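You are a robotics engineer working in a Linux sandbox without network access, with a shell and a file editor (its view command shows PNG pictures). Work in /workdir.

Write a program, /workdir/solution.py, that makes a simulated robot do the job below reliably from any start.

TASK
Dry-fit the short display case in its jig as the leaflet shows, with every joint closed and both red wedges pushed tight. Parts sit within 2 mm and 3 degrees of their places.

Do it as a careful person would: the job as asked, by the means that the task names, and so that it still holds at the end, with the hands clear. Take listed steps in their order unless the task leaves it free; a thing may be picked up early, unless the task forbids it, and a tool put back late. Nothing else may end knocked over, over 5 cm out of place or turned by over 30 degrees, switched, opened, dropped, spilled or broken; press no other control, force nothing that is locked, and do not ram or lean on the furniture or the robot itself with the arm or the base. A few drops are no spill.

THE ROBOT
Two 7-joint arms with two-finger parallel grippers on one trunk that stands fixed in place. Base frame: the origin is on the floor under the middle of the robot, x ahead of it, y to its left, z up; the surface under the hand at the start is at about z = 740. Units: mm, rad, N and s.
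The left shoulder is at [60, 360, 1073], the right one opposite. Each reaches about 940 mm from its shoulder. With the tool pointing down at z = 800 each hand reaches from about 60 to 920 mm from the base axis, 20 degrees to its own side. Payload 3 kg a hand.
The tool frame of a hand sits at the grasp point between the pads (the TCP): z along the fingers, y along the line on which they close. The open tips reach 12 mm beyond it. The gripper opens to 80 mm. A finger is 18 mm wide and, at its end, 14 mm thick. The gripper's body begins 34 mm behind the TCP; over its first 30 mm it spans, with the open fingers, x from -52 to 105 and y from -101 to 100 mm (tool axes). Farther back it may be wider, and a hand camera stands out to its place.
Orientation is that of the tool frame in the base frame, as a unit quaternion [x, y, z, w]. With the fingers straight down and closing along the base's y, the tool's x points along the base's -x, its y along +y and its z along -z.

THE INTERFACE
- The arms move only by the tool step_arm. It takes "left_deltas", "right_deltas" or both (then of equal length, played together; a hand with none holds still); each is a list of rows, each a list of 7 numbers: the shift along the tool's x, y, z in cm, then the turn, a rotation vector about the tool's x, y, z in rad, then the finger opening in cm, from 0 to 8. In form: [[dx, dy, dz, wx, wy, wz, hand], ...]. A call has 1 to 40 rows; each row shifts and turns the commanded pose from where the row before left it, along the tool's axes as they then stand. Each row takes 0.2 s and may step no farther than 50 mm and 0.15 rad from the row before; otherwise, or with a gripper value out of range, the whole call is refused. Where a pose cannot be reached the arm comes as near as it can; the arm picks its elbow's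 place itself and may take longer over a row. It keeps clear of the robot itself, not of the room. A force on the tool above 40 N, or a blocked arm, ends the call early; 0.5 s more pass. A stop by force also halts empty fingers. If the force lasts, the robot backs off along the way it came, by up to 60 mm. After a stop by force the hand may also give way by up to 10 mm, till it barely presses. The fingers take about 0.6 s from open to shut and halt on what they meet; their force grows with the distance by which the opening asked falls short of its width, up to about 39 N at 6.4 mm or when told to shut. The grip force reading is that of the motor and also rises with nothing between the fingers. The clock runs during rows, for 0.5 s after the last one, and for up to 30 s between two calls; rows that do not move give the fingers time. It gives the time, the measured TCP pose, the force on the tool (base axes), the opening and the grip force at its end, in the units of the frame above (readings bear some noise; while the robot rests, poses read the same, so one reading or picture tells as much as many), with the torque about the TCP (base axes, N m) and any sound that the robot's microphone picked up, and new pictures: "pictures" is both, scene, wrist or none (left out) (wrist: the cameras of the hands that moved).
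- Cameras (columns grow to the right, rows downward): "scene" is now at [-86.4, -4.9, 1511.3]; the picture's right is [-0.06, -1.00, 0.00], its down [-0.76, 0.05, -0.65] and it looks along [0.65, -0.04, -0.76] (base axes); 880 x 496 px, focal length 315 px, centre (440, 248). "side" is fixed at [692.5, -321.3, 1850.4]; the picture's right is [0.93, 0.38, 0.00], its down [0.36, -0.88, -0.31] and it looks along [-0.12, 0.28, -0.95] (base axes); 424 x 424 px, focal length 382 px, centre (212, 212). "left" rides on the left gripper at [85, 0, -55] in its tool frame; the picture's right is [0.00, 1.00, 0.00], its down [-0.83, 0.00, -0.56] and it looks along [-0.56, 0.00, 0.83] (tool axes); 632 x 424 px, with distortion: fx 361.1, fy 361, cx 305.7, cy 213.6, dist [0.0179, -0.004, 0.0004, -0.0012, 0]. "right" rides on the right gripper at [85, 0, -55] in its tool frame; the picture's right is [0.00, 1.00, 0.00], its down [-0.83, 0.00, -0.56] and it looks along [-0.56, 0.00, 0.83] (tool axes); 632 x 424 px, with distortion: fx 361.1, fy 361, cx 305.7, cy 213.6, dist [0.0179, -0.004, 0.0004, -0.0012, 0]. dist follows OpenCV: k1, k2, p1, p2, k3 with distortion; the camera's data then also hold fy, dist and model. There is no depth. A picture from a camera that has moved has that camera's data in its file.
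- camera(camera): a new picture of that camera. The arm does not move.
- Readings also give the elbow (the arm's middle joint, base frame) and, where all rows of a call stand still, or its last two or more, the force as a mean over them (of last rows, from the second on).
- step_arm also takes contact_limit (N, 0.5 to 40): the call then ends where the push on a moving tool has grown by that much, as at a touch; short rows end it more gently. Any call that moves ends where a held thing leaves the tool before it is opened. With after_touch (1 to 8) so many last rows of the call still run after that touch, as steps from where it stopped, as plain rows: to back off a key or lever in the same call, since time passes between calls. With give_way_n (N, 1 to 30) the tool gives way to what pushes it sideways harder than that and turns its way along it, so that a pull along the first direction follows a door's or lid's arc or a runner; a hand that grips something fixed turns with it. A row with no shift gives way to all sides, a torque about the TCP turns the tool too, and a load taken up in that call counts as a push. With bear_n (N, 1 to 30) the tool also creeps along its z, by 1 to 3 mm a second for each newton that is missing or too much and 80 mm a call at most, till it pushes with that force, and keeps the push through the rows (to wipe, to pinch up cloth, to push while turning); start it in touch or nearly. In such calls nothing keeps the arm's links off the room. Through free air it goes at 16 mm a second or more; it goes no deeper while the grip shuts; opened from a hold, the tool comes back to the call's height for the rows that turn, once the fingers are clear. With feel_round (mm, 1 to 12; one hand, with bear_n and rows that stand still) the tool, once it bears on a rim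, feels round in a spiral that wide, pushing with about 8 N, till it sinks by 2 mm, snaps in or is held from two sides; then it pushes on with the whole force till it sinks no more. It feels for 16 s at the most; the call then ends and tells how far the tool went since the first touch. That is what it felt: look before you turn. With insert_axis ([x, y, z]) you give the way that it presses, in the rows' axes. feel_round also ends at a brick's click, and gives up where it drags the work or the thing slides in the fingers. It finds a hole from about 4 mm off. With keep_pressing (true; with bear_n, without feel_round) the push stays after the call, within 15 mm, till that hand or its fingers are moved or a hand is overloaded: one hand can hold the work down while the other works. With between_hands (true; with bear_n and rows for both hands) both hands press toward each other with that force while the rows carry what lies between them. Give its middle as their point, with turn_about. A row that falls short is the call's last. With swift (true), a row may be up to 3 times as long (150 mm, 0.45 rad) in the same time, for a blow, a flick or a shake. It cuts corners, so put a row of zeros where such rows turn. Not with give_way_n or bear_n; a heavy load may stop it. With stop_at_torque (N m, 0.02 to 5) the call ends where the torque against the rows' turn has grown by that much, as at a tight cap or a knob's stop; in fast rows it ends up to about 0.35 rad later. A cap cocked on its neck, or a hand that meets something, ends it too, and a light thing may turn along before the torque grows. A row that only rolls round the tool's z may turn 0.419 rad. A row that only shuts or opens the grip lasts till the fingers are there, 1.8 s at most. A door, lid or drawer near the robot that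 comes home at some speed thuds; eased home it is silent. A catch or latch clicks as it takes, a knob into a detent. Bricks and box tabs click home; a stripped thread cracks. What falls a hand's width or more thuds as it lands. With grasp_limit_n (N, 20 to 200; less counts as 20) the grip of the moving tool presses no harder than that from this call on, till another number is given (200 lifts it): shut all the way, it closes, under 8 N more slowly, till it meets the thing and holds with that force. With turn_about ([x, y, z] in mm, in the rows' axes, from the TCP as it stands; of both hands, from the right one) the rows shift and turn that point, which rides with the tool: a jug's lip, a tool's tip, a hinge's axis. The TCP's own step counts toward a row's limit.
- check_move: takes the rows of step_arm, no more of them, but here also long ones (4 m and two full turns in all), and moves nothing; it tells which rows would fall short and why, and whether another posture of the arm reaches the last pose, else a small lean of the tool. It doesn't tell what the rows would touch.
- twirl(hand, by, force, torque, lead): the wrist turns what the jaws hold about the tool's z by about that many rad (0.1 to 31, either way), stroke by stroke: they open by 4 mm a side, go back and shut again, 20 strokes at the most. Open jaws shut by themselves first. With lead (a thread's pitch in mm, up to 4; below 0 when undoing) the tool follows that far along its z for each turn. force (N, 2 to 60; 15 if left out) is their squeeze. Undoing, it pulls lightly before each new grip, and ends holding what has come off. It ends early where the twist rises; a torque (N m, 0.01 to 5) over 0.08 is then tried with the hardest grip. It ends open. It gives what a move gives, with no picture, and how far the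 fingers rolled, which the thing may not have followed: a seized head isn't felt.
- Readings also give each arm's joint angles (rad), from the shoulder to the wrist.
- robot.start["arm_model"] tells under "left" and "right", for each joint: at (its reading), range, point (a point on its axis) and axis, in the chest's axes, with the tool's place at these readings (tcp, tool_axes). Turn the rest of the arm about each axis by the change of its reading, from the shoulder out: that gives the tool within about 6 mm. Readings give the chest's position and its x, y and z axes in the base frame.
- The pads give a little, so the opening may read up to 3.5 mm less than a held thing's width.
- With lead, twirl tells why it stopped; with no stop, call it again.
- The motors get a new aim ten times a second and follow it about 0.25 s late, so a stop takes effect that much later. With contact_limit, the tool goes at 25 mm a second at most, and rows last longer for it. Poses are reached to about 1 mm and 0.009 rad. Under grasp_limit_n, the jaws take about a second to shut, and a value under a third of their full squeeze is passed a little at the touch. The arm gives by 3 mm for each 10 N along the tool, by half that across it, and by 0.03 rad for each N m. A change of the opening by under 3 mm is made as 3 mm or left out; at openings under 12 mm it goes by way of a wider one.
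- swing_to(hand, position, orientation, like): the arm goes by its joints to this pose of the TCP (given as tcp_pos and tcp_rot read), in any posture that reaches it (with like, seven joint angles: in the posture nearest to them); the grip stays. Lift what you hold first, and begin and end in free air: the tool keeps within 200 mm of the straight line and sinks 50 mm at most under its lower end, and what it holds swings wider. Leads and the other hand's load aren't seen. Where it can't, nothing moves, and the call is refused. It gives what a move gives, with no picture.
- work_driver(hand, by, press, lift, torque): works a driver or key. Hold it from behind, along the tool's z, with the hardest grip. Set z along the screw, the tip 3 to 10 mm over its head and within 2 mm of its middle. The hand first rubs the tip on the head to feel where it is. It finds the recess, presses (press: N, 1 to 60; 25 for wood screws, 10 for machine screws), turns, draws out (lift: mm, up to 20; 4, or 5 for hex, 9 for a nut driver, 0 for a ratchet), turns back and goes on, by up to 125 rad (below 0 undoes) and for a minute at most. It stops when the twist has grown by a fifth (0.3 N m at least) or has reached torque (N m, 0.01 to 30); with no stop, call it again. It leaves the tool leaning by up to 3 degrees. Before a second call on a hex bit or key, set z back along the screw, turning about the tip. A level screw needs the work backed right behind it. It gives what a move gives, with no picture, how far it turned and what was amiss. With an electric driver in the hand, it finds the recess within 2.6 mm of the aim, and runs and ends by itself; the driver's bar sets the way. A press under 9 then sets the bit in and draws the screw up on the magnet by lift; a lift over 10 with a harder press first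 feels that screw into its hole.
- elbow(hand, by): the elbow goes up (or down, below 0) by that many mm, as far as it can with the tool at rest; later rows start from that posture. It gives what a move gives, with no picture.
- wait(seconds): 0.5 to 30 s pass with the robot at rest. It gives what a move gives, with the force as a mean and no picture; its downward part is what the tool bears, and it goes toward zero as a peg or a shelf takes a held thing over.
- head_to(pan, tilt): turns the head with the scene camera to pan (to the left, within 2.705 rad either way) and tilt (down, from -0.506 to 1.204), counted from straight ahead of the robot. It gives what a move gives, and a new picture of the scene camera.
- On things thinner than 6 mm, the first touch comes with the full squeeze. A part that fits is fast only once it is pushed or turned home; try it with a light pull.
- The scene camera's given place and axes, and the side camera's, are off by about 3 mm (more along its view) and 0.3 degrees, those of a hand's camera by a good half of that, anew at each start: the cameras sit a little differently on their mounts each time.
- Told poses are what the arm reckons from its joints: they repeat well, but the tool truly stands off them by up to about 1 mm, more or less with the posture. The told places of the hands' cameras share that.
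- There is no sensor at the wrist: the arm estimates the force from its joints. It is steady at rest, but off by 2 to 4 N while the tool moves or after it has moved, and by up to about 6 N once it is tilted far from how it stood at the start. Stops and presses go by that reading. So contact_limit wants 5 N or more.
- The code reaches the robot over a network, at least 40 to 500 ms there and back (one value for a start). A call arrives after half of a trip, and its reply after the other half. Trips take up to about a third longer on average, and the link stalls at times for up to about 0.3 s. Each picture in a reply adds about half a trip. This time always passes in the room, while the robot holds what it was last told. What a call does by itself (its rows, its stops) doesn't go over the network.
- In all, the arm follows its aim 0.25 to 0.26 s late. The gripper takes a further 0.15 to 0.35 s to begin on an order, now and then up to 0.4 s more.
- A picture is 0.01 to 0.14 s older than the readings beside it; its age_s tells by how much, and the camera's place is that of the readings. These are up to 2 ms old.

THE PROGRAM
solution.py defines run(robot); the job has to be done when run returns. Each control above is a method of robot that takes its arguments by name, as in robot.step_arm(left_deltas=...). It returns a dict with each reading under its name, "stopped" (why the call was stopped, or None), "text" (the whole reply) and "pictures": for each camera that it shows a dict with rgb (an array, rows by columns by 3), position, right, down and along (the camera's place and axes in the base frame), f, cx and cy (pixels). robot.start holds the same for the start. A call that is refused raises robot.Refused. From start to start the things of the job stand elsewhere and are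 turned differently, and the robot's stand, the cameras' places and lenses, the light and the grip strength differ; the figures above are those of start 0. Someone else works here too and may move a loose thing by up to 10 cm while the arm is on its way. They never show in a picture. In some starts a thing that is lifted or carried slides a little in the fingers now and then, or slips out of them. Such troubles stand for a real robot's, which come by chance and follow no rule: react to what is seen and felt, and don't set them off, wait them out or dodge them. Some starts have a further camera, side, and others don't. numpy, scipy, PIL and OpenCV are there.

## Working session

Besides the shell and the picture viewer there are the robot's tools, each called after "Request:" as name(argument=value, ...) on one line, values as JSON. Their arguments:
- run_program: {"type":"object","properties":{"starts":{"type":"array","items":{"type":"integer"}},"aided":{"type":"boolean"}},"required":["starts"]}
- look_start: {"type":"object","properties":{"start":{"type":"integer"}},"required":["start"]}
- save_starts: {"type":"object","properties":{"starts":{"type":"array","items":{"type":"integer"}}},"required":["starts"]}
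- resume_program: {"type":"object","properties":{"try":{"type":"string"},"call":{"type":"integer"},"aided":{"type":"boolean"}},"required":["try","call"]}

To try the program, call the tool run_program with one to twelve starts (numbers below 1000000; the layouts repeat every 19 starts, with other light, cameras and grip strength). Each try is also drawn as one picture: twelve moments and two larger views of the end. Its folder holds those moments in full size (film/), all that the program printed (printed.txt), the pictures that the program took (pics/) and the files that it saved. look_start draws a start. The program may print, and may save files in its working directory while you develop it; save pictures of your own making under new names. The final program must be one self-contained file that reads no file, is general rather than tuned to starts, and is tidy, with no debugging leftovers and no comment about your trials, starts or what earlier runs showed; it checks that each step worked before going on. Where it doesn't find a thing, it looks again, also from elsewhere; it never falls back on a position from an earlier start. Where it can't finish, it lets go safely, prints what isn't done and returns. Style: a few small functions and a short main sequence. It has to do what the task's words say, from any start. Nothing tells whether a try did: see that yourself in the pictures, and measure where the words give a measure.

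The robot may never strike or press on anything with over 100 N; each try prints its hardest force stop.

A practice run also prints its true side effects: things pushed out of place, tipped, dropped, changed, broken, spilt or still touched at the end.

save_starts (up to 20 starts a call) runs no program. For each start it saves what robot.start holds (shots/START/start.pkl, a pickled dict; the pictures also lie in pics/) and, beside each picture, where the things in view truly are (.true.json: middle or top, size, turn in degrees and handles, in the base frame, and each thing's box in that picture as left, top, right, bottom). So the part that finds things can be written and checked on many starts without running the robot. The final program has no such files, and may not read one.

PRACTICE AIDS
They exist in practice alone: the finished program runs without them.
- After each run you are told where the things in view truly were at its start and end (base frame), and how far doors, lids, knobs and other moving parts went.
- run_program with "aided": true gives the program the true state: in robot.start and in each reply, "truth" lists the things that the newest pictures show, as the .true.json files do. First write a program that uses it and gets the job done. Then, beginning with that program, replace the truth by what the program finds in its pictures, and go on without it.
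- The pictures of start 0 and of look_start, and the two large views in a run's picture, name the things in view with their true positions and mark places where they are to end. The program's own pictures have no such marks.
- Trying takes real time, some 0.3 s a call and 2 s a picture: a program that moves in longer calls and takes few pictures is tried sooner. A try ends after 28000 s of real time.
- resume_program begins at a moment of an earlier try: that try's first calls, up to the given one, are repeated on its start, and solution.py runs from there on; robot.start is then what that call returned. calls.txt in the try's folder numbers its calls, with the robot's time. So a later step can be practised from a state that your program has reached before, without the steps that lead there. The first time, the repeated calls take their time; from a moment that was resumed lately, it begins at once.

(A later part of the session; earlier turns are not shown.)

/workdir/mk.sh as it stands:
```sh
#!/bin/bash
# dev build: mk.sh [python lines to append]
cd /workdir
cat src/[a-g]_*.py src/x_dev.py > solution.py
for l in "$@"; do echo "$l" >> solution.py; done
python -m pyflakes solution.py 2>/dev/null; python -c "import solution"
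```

Request:
run_program(starts=[40,21,50,38,41,44,47,53])

```text
start 40: the program ran to its end; ended at 232 s after 73 calls; force stops 0; side effects: none; picture: runs/027_start40/film.png
truly, at the start (base frame, mm): grooved cherry side middle [792.0, 79.0, 766.0], turned -89.0 degrees; grooved cherry side middle [841.0, 48.0, 766.0], turned 92.0 degrees; cherry end piece middle [703.0, 310.0, 766.0], turned 74.0 degrees; red wedge middle [911.0, -172.0, 752.0], turned -53.0 degrees; cherry end piece middle [645.0, -189.0, 766.0], turned -87.0 degrees; red wedge middle [719.0, -398.0, 752.0], turned 123.0 degrees; walnut back board middle [585.0, 552.0, 759.0], turned -92.0 degrees; walnut back board middle [582.0, 474.0, 759.0], turned -92.0 degrees; walnut back board middle [579.0, 396.0, 759.0], turned -92.0 degrees; walnut back board middle [760.0, 546.0, 759.0], turned -92.0 degrees; walnut back board middle [757.0, 468.0, 759.0], turned -92.0 degrees; walnut back board middle [754.0, 390.0, 759.0], turned -92.0 degrees; short maple divider middle [537.0, -233.0, 769.0], turned -91.0 degrees; short maple divider middle [536.0, -263.0, 769.0], turned -91.0 degrees; short maple divider middle [536.0, -293.0, 769.0], turned -91.0 degrees; short maple divider middle [535.0, -323.0, 769.0], turned -91.0 degrees
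truly, at the end (base frame, mm): grooved cherry side middle [792.0, 79.0, 766.0], turned -89.0 degrees; grooved cherry side middle [841.0, 48.0, 766.0], turned 92.0 degrees; cherry end piece middle [703.0, 310.0, 766.0], turned 74.0 degrees; red wedge middle [841.0, -182.0, 752.0], turned -49.0 degrees; cherry end piece middle [645.0, -189.0, 766.0], turned -87.0 degrees; red wedge middle [719.0, -398.0, 752.0], turned 123.0 degrees; walnut back board middle [585.0, 552.0, 759.0], turned -92.0 degrees; walnut back board middle [582.0, 474.0, 759.0], turned -92.0 degrees; walnut back board middle [579.0, 396.0, 759.0], turned -92.0 degrees; walnut back board middle [760.0, 546.0, 759.0], turned -92.0 degrees; walnut back board middle [757.0, 468.0, 759.0], turned -92.0 degrees; walnut back board middle [754.0, 390.0, 759.0], turned -92.0 degrees; short maple divider middle [537.0, -233.0, 769.0], turned -91.0 degrees; short maple divider middle [536.0, -263.0, 769.0], turned -91.0 degrees; short maple divider middle [536.0, -293.0, 769.0], turned -91.0 degrees; short maple divider middle [535.0, -323.0, 769.0], turned -91.0 degrees

start 21: the program ran to its end; ended at 192 s after 60 calls; force stops 0; side effects: none; picture: runs/027_start21/film.png
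truly, at the start (base frame, mm): grooved cherry side middle [792.0, 79.0, 766.0], turned -89.0 degrees; grooved cherry side middle [841.0, 48.0, 766.0], turned 92.0 degrees; cherry end piece middle [703.0, 310.0, 766.0], turned 74.0 degrees; red wedge middle [911.0, -172.0, 752.0], turned -53.0 degrees; cherry end piece middle [645.0, -189.0, 766.0], turned -87.0 degrees; red wedge middle [719.0, -397.0, 752.0], turned 123.0 degrees; walnut back board middle [584.0, 552.0, 759.0], turned -92.0 degrees; walnut back board middle [582.0, 474.0, 759.0], turned -92.0 degrees; walnut back board middle [579.0, 396.0, 759.0], turned -92.0 degrees; walnut back board middle [759.0, 546.0, 759.0], turned -92.0 degrees; walnut back board middle [757.0, 468.0, 759.0], turned -92.0 degrees; walnut back board middle [754.0, 390.0, 759.0], turned -92.0 degrees; short maple divider middle [537.0, -233.0, 769.0], turned -91.0 degrees; short maple divider middle [536.0, -263.0, 769.0], turned -91.0 degrees; short maple divider middle [536.0, -293.0, 769.0], turned -91.0 degrees; short maple divider middle [535.0, -323.0, 769.0], turned -91.0 degrees
truly, at the end (base frame, mm): grooved cherry side middle [792.0, 79.0, 766.0], turned -89.0 degrees; grooved cherry side middle [841.0, 48.0, 766.0], turned 92.0 degrees; cherry end piece middle [703.0, 310.0, 766.0], turned 74.0 degrees; red wedge middle [850.0, -320.0, 752.0], turned -55.0 degrees; cherry end piece middle [645.0, -189.0, 766.0], turned -87.0 degrees; red wedge middle [719.0, -397.0, 752.0], turned 123.0 degrees; walnut back board middle [584.0, 552.0, 759.0], turned -92.0 degrees; walnut back board middle [582.0, 474.0, 759.0], turned -92.0 degrees; walnut back board middle [579.0, 396.0, 759.0], turned -92.0 degrees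; walnut back board middle [759.0, 546.0, 759.0], turned -92.0 degrees; walnut back board middle [757.0, 468.0, 759.0], turned -92.0 degrees; walnut back board middle [754.0, 390.0, 759.0], turned -92.0 degrees; short maple divider middle [537.0, -233.0, 769.0], turned -91.0 degrees; short maple divider middle [536.0, -263.0, 769.0], turned -91.0 degrees; short maple divider middle [536.0, -293.0, 769.0], turned -91.0 degrees; short maple divider middle [535.0, -323.0, 769.0], turned -91.0 degrees

start 50: the program ran to its end; ended at 519 s after 156 calls; force stops 0; side effects: none; picture: runs/027_start50/film.png
truly, at the start (base frame, mm): grooved cherry side middle [786.0, 100.0, 766.0], turned 81.0 degrees; grooved cherry side middle [856.0, 367.0, 766.0], turned -91.0 degrees; cherry end piece middle [624.0, 346.0, 766.0], turned 89.0 degrees; red wedge middle [825.0, -158.0, 752.0], turned -14.0 degrees; cherry end piece middle [853.0, -269.0, 766.0], turned -139.0 degrees; red wedge middle [526.0, -252.0, 752.0], turned -149.0 degrees; walnut back board middle [569.0, 571.0, 759.0], turned -93.0 degrees; walnut back board middle [565.0, 493.0, 759.0], turned -93.0 degrees; walnut back board middle [561.0, 415.0, 759.0], turned -93.0 degrees; walnut back board middle [744.0, 563.0, 759.0], turned -93.0 degrees; walnut back board middle [740.0, 485.0, 759.0], turned -93.0 degrees; walnut back board middle [736.0, 407.0, 759.0], turned -93.0 degrees; short maple divider middle [667.0, -123.0, 769.0], turned -90.0 degrees; short maple divider middle [667.0, -153.0, 769.0], turned -90.0 degrees; short maple divider middle [667.0, -183.0, 769.0], turned -90.0 degrees; short maple divider middle [667.0, -213.0, 769.0], turned -90.0 degrees
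truly, at the end (base frame, mm): grooved cherry side middle [786.0, 100.0, 766.0], turned 81.0 degrees; grooved cherry side middle [856.0, 367.0, 766.0], turned -91.0 degrees; cherry end piece middle [624.0, 346.0, 766.0], turned 89.0 degrees; red wedge middle [825.0, -158.0, 752.0], turned -14.0 degrees; cherry end piece middle [853.0, -269.0, 766.0], turned -139.0 degrees; red wedge middle [526.0, -252.0, 752.0], turned -149.0 degrees; walnut back board middle [569.0, 571.0, 759.0], turned -93.0 degrees; walnut back board middle [565.0, 493.0, 759.0], turned -93.0 degrees; walnut back board middle [561.0, 415.0, 759.0], turned -93.0 degrees; walnut back board middle [744.0, 563.0, 759.0], turned -93.0 degrees; walnut back board middle [740.0, 485.0, 759.0], turned -93.0 degrees; walnut back board middle [736.0, 407.0, 759.0], turned -93.0 degrees; short maple divider middle [667.0, -123.0, 769.0], turned -90.0 degrees; short maple divider middle [667.0, -153.0, 769.0], turned -90.0 degrees; short maple divider middle [667.0, -183.0, 769.0], turned -90.0 degrees; short maple divider middle [667.0, -213.0, 769.0], turned -90.0 degrees

start 38: the program ran to its end; ended at 318 s after 120 calls; force stops 0; side effects: none; picture: runs/027_start38/film.png
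truly, at the start (base frame, mm): grooved cherry side middle [683.0, 10.0, 766.0], turned -90.0 degrees; grooved cherry side middle [730.0, 99.0, 766.0], turned 91.0 degrees; cherry end piece middle [494.0, 235.0, 766.0], turned 88.0 degrees; red wedge middle [684.0, -254.0, 752.0], turned 79.0 degrees; cherry end piece middle [521.0, -242.0, 766.0], turned -95.0 degrees; red wedge middle [743.0, -370.0, 752.0], turned 157.0 degrees; walnut back board middle [552.0, 496.0, 759.0], turned -98.0 degrees; walnut back board middle [541.0, 419.0, 759.0], turned -98.0 degrees; walnut back board middle [530.0, 342.0, 759.0], turned -98.0 degrees; walnut back board middle [725.0, 472.0, 759.0], turned -98.0 degrees; walnut back board middle [714.0, 395.0, 759.0], turned -98.0 degrees; walnut back board middle [703.0, 317.0, 759.0], turned -98.0 degrees; short maple divider middle [520.0, -304.0, 769.0], turned -99.0 degrees; short maple divider middle [516.0, -334.0, 769.0], turned -99.0 degrees; short maple divider middle [511.0, -364.0, 769.0], turned -99.0 degrees; short maple divider middle [507.0, -393.0, 769.0], turned -99.0 degrees
truly, at the end (base frame, mm): grooved cherry side middle [683.0, 10.0, 766.0], turned -90.0 degrees; grooved cherry side middle [730.0, 99.0, 766.0], turned 91.0 degrees; cherry end piece middle [494.0, 235.0, 766.0], turned 88.0 degrees; red wedge middle [684.0, -254.0, 752.0], turned 79.0 degrees; cherry end piece middle [521.0, -242.0, 766.0], turned -95.0 degrees; red wedge middle [743.0, -370.0, 752.0], turned 157.0 degrees; walnut back board middle [552.0, 496.0, 759.0], turned -98.0 degrees; walnut back board middle [541.0, 419.0, 759.0], turned -98.0 degrees; walnut back board middle [530.0, 342.0, 759.0], turned -98.0 degrees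; walnut back board middle [526.0, 237.0, 795.0], turned -96.0 degrees; walnut back board middle [714.0, 395.0, 759.0], turned -98.0 degrees; walnut back board middle [703.0, 317.0, 759.0], turned -98.0 degrees; short maple divider middle [520.0, -304.0, 769.0], turned -99.0 degrees; short maple divider middle [516.0, -334.0, 769.0], turned -99.0 degrees; short maple divider middle [511.0, -364.0, 769.0], turned -99.0 degrees; short maple divider middle [507.0, -393.0, 769.0], turned -99.0 degrees

start 41: the program ran to its end; ended at 142 s after 49 calls; force stops 0; side effects: none; picture: runs/027_start41/film.png
truly, at the start (base frame, mm): grooved cherry side middle [676.0, 80.0, 766.0], turned 98.0 degrees; grooved cherry side middle [759.0, 163.0, 766.0], turned 96.0 degrees; cherry end piece middle [601.0, 347.0, 766.0], turned -114.0 degrees; red wedge middle [765.0, -160.0, 752.0], turned -29.0 degrees; cherry end piece middle [509.0, -118.0, 766.0], turned -85.0 degrees; red wedge middle [678.0, -279.0, 752.0], turned 32.0 degrees; walnut back board middle [493.0, 597.0, 759.0], turned -82.0 degrees; walnut back board middle [503.0, 519.0, 759.0], turned -82.0 degrees; walnut back board middle [514.0, 442.0, 759.0], turned -82.0 degrees; walnut back board middle [667.0, 620.0, 759.0], turned -82.0 degrees; walnut back board middle [677.0, 543.0, 759.0], turned -82.0 degrees; walnut back board middle [687.0, 465.0, 759.0], turned -82.0 degrees; short maple divider middle [521.0, -177.0, 769.0], turned -80.0 degrees; short maple divider middle [526.0, -206.0, 769.0], turned -80.0 degrees; short maple divider middle [531.0, -236.0, 769.0], turned -80.0 degrees; short maple divider middle [536.0, -265.0, 769.0], turned -80.0 degrees
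truly, at the end (base frame, mm): grooved cherry side middle [676.0, 80.0, 766.0], turned 98.0 degrees; grooved cherry side middle [759.0, 163.0, 766.0], turned 96.0 degrees; cherry end piece middle [601.0, 347.0, 766.0], turned -114.0 degrees; red wedge middle [765.0, -160.0, 752.0], turned -29.0 degrees; cherry end piece middle [509.0, -118.0, 766.0], turned -85.0 degrees; red wedge middle [678.0, -279.0, 752.0], turned 32.0 degrees; walnut back board middle [483.0, 530.0, 764.0], turned -76.0 degrees; walnut back board middle [503.0, 519.0, 759.0], turned -83.0 degrees; walnut back board middle [514.0, 442.0, 759.0], turned -82.0 degrees; walnut back board middle [667.0, 620.0, 759.0], turned -82.0 degrees; walnut back board middle [677.0, 543.0, 759.0], turned -82.0 degrees; walnut back board middle [687.0, 465.0, 759.0], turned -82.0 degrees; short maple divider middle [521.0, -177.0, 769.0], turned -80.0 degrees; short maple divider middle [526.0, -206.0, 769.0], turned -80.0 degrees; short maple divider middle [531.0, -236.0, 769.0], turned -80.0 degrees; short maple divider middle [536.0, -265.0, 769.0], turned -80.0 degrees
Trouble: a part slipped out of the left hand.
Not done: the far side, the left end, the boards, the right end, the near side, the wedges, the dividers

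start 44: the program ran to its end; ended at 406 s after 144 calls; force stops 0; side effects: none; picture: runs/027_start44/film.png
truly, at the start (base frame, mm): grooved cherry side middle [692.0, 134.0, 766.0], turned -82.0 degrees; grooved cherry side middle [761.0, 40.0, 766.0], turned -88.0 degrees; cherry end piece middle [630.0, 677.0, 766.0], turned 100.0 degrees; red wedge middle [659.0, -105.0, 752.0], turned 33.0 degrees; cherry end piece middle [511.0, -152.0, 766.0], turned -103.0 degrees; red wedge middle [766.0, -238.0, 752.0], turned 7.0 degrees; walnut back board middle [548.0, 528.0, 759.0], turned -84.0 degrees; walnut back board middle [556.0, 450.0, 759.0], turned -84.0 degrees; walnut back board middle [565.0, 373.0, 759.0], turned -84.0 degrees; walnut back board middle [722.0, 547.0, 759.0], turned -84.0 degrees; walnut back board middle [730.0, 469.0, 759.0], turned -84.0 degrees; walnut back board middle [739.0, 392.0, 759.0], turned -84.0 degrees; short maple divider middle [561.0, -225.0, 769.0], turned -80.0 degrees; short maple divider middle [566.0, -254.0, 769.0], turned -80.0 degrees; short maple divider middle [571.0, -284.0, 769.0], turned -80.0 degrees; short maple divider middle [576.0, -313.0, 769.0], turned -80.0 degrees
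truly, at the end (base frame, mm): grooved cherry side middle [692.0, 134.0, 766.0], turned -82.0 degrees; grooved cherry side middle [761.0, 40.0, 766.0], turned -88.0 degrees; cherry end piece middle [630.0, 677.0, 766.0], turned 100.0 degrees; red wedge middle [659.0, -105.0, 752.0], turned 33.0 degrees; cherry end piece middle [511.0, -152.0, 766.0], turned -103.0 degrees; red wedge middle [766.0, -238.0, 752.0], turned 7.0 degrees; walnut back board middle [555.0, 532.0, 759.0], turned -83.0 degrees; walnut back board middle [564.0, 455.0, 759.0], turned -83.0 degrees; walnut back board middle [544.0, 334.0, 753.0], turned -81.0 degrees; walnut back board middle [728.0, 552.0, 759.0], turned -83.0 degrees; walnut back board middle [737.0, 474.0, 759.0], turned -83.0 degrees; walnut back board middle [746.0, 397.0, 759.0], turned -83.0 degrees; short maple divider middle [561.0, -225.0, 769.0], turned -80.0 degrees; short maple divider middle [566.0, -254.0, 769.0], turned -80.0 degrees; short maple divider middle [571.0, -284.0, 769.0], turned -80.0 degrees; short maple divider middle [576.0, -313.0, 769.0], turned -80.0 degrees

start 47: the program ran to its end; ended at 268 s after 89 calls; force stops 0; side effects: none; picture: runs/027_start47/film.png
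truly, at the start (base frame, mm): grooved cherry side middle [781.0, -5.0, 766.0], turned -90.0 degrees; grooved cherry side middle [836.0, -123.0, 766.0], turned 88.0 degrees; cherry end piece middle [885.0, 276.0, 766.0], turned -7.0 degrees; red wedge middle [717.0, -292.0, 752.0], turned -90.0 degrees; cherry end piece middle [560.0, -219.0, 766.0], turned -100.0 degrees; red wedge middle [746.0, -461.0, 752.0], turned -174.0 degrees; walnut back board middle [561.0, 505.0, 759.0], turned -91.0 degrees; walnut back board middle [560.0, 427.0, 759.0], turned -91.0 degrees; walnut back board middle [559.0, 349.0, 759.0], turned -91.0 degrees; walnut back board middle [736.0, 502.0, 759.0], turned -91.0 degrees; walnut back board middle [735.0, 424.0, 759.0], turned -91.0 degrees; walnut back board middle [734.0, 346.0, 759.0], turned -91.0 degrees; short maple divider middle [593.0, -275.0, 769.0], turned -86.0 degrees; short maple divider middle [595.0, -305.0, 769.0], turned -86.0 degrees; short maple divider middle [597.0, -334.0, 769.0], turned -86.0 degrees; short maple divider middle [599.0, -364.0, 769.0], turned -86.0 degrees
truly, at the end (base frame, mm): grooved cherry side middle [781.0, -5.0, 766.0], turned -90.0 degrees; grooved cherry side middle [836.0, -123.0, 766.0], turned 88.0 degrees; cherry end piece middle [885.0, 276.0, 766.0], turned -7.0 degrees; red wedge middle [717.0, -292.0, 752.0], turned -90.0 degrees; cherry end piece middle [560.0, -219.0, 766.0], turned -100.0 degrees; red wedge middle [746.0, -461.0, 752.0], turned -174.0 degrees; walnut back board middle [561.0, 505.0, 759.0], turned -91.0 degrees; walnut back board middle [560.0, 427.0, 759.0], turned -91.0 degrees; walnut back board middle [559.0, 349.0, 759.0], turned -91.0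 degrees; walnut back board middle [736.0, 502.0, 759.0], turned -91.0 degrees; walnut back board middle [735.0, 424.0, 759.0], turned -91.0 degrees; walnut back board middle [734.0, 346.0, 759.0], turned -91.0 degrees; short maple divider middle [593.0, -275.0, 769.0], turned -86.0 degrees; short maple divider middle [595.0, -305.0, 769.0], turned -86.0 degrees; short maple divider middle [605.0, -208.0, 765.0], turned 72.0 degrees; short maple divider middle [599.0, -364.0, 769.0], turned -86.0 degrees
Trouble: the divider can be neither gripped nor drawn out.
Not done: the far side, the left end, the boards, the right end, the near side, the wedges, the dividers

start 53: the program ran to its end; ended at 319 s after 120 calls; force stops 0; side effects: none; picture: runs/027_start53/film.png
truly, at the start (base frame, mm): grooved cherry side middle [429.0, -33.0, 766.0], turned -92.0 degrees; grooved cherry side middle [784.0, -13.0, 766.0], turned 93.0 degrees; cherry end piece middle [617.0, 334.0, 766.0], turned 94.0 degrees; red wedge middle [740.0, -237.0, 752.0], turned 136.0 degrees; cherry end piece middle [556.0, -137.0, 766.0], turned -85.0 degrees; red wedge middle [713.0, -366.0, 752.0], turned -87.0 degrees; walnut back board middle [572.0, 616.0, 759.0], turned -105.0 degrees; walnut back board middle [553.0, 541.0, 759.0], turned -105.0 degrees; walnut back board middle [533.0, 465.0, 759.0], turned -105.0 degrees; walnut back board middle [742.0, 572.0, 759.0], turned -105.0 degrees; walnut back board middle [722.0, 497.0, 759.0], turned -105.0 degrees; walnut back board middle [702.0, 421.0, 759.0], turned -105.0 degrees; short maple divider middle [546.0, -184.0, 769.0], turned -87.0 degrees; short maple divider middle [547.0, -214.0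, 769.0], turned -87.0 degrees; short maple divider middle [549.0, -244.0, 769.0], turned -87.0 degrees; short maple divider middle [550.0, -274.0, 769.0], turned -87.0 degrees
truly, at the end (base frame, mm): grooved cherry side middle [429.0, -33.0, 766.0], turned -92.0 degrees; grooved cherry side middle [784.0, -13.0, 766.0], turned 93.0 degrees; cherry end piece middle [616.0, 333.0, 766.0], turned 93.0 degrees; red wedge middle [740.0, -237.0, 752.0], turned 136.0 degrees; cherry end piece middle [556.0, -137.0, 766.0], turned -85.0 degrees; red wedge middle [713.0, -366.0, 752.0], turned -87.0 degrees; walnut back board middle [551.0, 332.0, 795.0], turned -90.0 degrees; walnut back board middle [553.0, 541.0, 759.0], turned -105.0 degrees; walnut back board middle [533.0, 465.0, 759.0], turned -105.0 degrees; walnut back board middle [742.0, 572.0, 759.0], turned -105.0 degrees; walnut back board middle [722.0, 497.0, 759.0], turned -105.0 degrees; walnut back board middle [702.0, 421.0, 759.0], turned -105.0 degrees; short maple divider middle [546.0, -184.0, 769.0], turned -87.0 degrees; short maple divider middle [547.0, -214.0, 769.0], turned -87.0 degrees; short maple divider middle [549.0, -244.0, 769.0], turned -87.0 degrees; short maple divider middle [550.0, -274.0, 769.0], turned -87.0 degrees
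```

```bash
cd /workdir; for s in 40 21 50 38 44 47 53; do echo "--- $s"; grep "EXP\|drag\|now\|fallen\|still\|STOP\|TROUBLE" runs/027_start$s/log.txt | cut -c1-180; done
```

```text
--- 40
c39 drag wedge right (910.26,-171.71,739.49 yaw -52.45 tilt -0.03,0.08) [ -61.1  -147.87    0.  ] (906.57,-173.95,779.10 yaw 33.54 tilt 32.41,0.04)
c45   dragged [ -61.27 -147.85   -3.6 ] [-1.   3.3 -1.2]
c58   still there? wedge False (848.99,-319.56,739.49 yaw -52.45 tilt -0.03,0.08) 0.0 12.2
c71   fallen wedge (841.17,-181.63,740.42 yaw -49.58 tilt -0.17,0.49) 0.94
c71 now ['(718.36,-396.76,739.85 yaw 122.60 tilt 0.02,-0.05)', '(841.17,-181.63,740.42 yaw -49.58 tilt -0.17,0.49)']
--- 21
c39 drag wedge right (910.14,-171.15,739.31 yaw -52.40 tilt -0.02,0.08) [ -60.98 -147.92    0.  ] (906.44,-173.39,778.92 yaw 33.59 tilt 32.42,0.02)
c45   dragged [ -59.74 -147.21   -0.22] [3.2 3.8 6.1]
c58   still there? wedge False (850.40,-318.36,739.31 yaw -52.40 tilt -0.02,0.08) 0.95 3.5
c58 now ['(718.19,-396.53,739.81 yaw 122.67 tilt -0.00,-0.04)', '(849.59,-319.51,739.08 yaw -54.99 tilt -0.02,0.15)']
--- 50
c75   still there? divider False (609.59,-110.11,818.27 yaw 6.61 tilt -0.07,27.58) 0.23 10.8
c87   fallen divider (614.88,-111.12,752.24 yaw 0.47 tilt 2.32,-57.05) 0.9
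c87 EXP divider (614.88,-111.12,752.24 yaw 0.47 tilt 2.32,-57.05)
c87 drag divider left (614.88,-111.12,752.24 yaw 0.47 tilt 2.32,-57.05) [-13.31   8.88   0.  ] (606.05,-94.79,769.23 yaw -63.70 tilt -4.77,2.32)
c92   dragged [-11.35   7.99  -0.23] [ 1.4 -2.4  3.8]
c106   still there? divider False (603.53,-103.12,752.24 yaw 0.47 tilt 2.32,-57.05) 0.8 5.2
c120   fallen divider (605.44,-104.28,749.78 yaw 177.06 tilt -5.41,56.21) 0.87
c120 now (605.44,-104.28,749.78 yaw 177.06 tilt -5.41,56.21)
c120 EXP divider (605.44,-104.28,749.78 yaw 177.06 tilt -5.41,56.21)
c120 drag divider left (605.44,-104.28,749.78 yaw 177.06 tilt -5.41,56.21) [-55.85   4.08   0.  ] (597.62,-86.72,771.04 yaw -108.43 tilt 6.42,-3.02)
c125   dragged [-52.82   3.32  -0.04] [4.7 0.2 5.5]
c139   still there? divider False (552.62,-100.96,749.78 yaw 177.06 tilt -5.41,56.21) 0.09 23.7
c153   fallen divider (583.54,-101.98,749.85 yaw 0.32 tilt 5.74,-55.83) 0.85
c153 now (583.54,-101.98,749.85 yaw 0.32 tilt 5.74,-55.83)
--- 38
c73   still there? end False (493.13,235.27,740.07 yaw -1.56 tilt -0.00,0.12) 0.69 0.5
c73   still there? board False (508.66,237.38,815.69 yaw -5.50 tilt 0.22,0.02) 0.37 2.7
c86   fallen board (508.72,237.76,792.27 yaw -5.91 tilt -0.00,0.66) 0.96
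c86 EXP board (508.72,237.76,792.27 yaw -5.91 tilt -0.00,0.66)
c86 drag board left (508.72,237.76,792.27 yaw -5.91 tilt -0.00,0.66) [15.91 -1.65  0.  ] (508.70,237.56,809.97 yaw -5.91 tilt -0.00,0.66)
c89   dragged [16.1  -1.76 -0.27] [-5.9  1.   7.6]
c102   still there? board False (524.82,236.00,792.27 yaw -5.91 tilt -0.00,0.66) 0.98 9.0
c102 now (516.11,237.97,792.32 yaw -5.80 tilt 0.00,0.66)
c102 EXP board (516.11,237.97,792.32 yaw -5.80 tilt 0.00,0.66)
c102 drag board left (516.11,237.97,792.32 yaw -5.80 tilt 0.00,0.66) [15.92 -1.62  0.  ] (516.09,237.76,810.02 yaw -5.80 tilt 0.00,0.66)
c105   dragged [16.41 -2.16 -0.52] [-3.2  0.7  5.7]
c118   still there? board False (532.52,235.80,792.32 yaw -5.80 tilt 0.00,0.66) 0.98 7.4
c118 now (525.38,237.41,792.33 yaw -5.75 tilt 0.02,0.65)
--- 44
c73   still there? board False (508.78,329.71,816.18 yaw 6.54 tilt 0.08,-0.03) 0.52 8.3
c86   fallen board (512.10,323.67,754.02 yaw -174.34 tilt -0.01,-6.27) 0.95
c86 EXP board (512.10,323.67,754.02 yaw -174.34 tilt -0.01,-6.27)
c86 drag board left (512.10,323.67,754.02 yaw -174.34 tilt -0.01,-6.27) [ 6.6  14.58  0.  ] (512.28,321.75,771.62 yaw -129.17 tilt -4.44,-4.43)
c89   dragged [ 7.22 12.15  0.78] [-2.8 -4.5  8.8]
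c102   still there? board False (519.31,335.83,754.02 yaw -174.34 tilt -0.01,-6.27) 0.56 9.3
c114   fallen board (516.23,330.45,748.39 yaw -175.00 tilt 0.12,-20.32) 0.82
c114 now (516.23,330.45,748.39 yaw -175.00 tilt 0.12,-20.32)
c114 EXP board (516.23,330.45,748.39 yaw -175.00 tilt 0.12,-20.32)
c114 drag board left (516.23,330.45,748.39 yaw -175.00 tilt 0.12,-20.32) [79.69  7.03  0.  ] (516.59,326.88,768.25 yaw -84.96 tilt -3.59,-0.12)
c117   STOP stopped in row 35 (left hand): the force on the tool changed by as much as was asked; the commanded pose now l [-1.9 -0.5  0.9] [567.5 330.8 768.3]
c117   dragged [50.91  3.92  0.05] [-1.9 -0.5  0.9]
c130   still there? board False (567.14,334.37,748.39 yaw -175.00 tilt 0.12,-20.32) 0.43 13.2
c142   fallen board (543.26,335.34,749.94 yaw -170.31 tilt -0.05,-24.77) 0.82
c142 now (543.26,335.34,749.94 yaw -170.31 tilt -0.05,-24.77)
--- 47
c75   still there? divider False (609.56,-220.54,817.66 yaw 3.41 tilt -0.16,27.65) 0.27 13.4
c87   fallen divider (604.91,-201.55,746.11 yaw 161.78 tilt 4.55,-16.32) 0.97
c87 EXP divider (604.91,-201.55,746.11 yaw 161.78 tilt 4.55,-16.32)
c87 TROUBLE the divider can be neither gripped nor drawn out []
--- 53
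c73   still there? board False (559.55,332.57,815.90 yaw 0.11 tilt 0.06,-0.23) 0.38 4.4
c86   fallen board (559.39,332.58,791.98 yaw 179.77 tilt -0.28,-0.41) 0.95
c86 EXP board (559.39,332.58,791.98 yaw 179.77 tilt -0.28,-0.41)
c86 drag board left (559.39,332.58,791.98 yaw 179.77 tilt -0.28,-0.41) [-16.     0.06   0.  ] (559.30,332.45,809.68 yaw -135.23 tilt -0.49,-0.10)
c89   dragged [-14.5   -0.05   0.32] [ 2.4 -1.5  9.8]
c102   still there? board False (544.89,332.53,791.98 yaw 179.77 tilt -0.28,-0.41) 0.89 9.7
c102 now (554.57,332.00,791.91 yaw 179.76 tilt -0.34,-0.41)
c102 EXP board (554.57,332.00,791.91 yaw 179.76 tilt -0.34,-0.41)
c102 drag board left (554.57,332.00,791.91 yaw 179.76 tilt -0.34,-0.41) [-16.     0.07   0.  ] (554.47,331.87,809.61 yaw -135.24 tilt -0.53,-0.05)
c105   dragged [-12.87   0.23   0.29] [2.6 0.7 7.4]
c118   still there? board False (541.70,332.23,791.91 yaw 179.76 tilt -0.34,-0.41) 0.87 9.6
c118 now (551.26,331.94,791.88 yaw 179.80 tilt -0.36,-0.39)
```

```bash
cd /workdir; rm -rf tmp/src_028; cp -r src tmp/src_028; ./mk.sh "DROPS=dict(side=.4,end=.4,board=.25,wedge=.4,divider=.12); DECAY=.4; TRIES=5"
```

```text
(no output)
```

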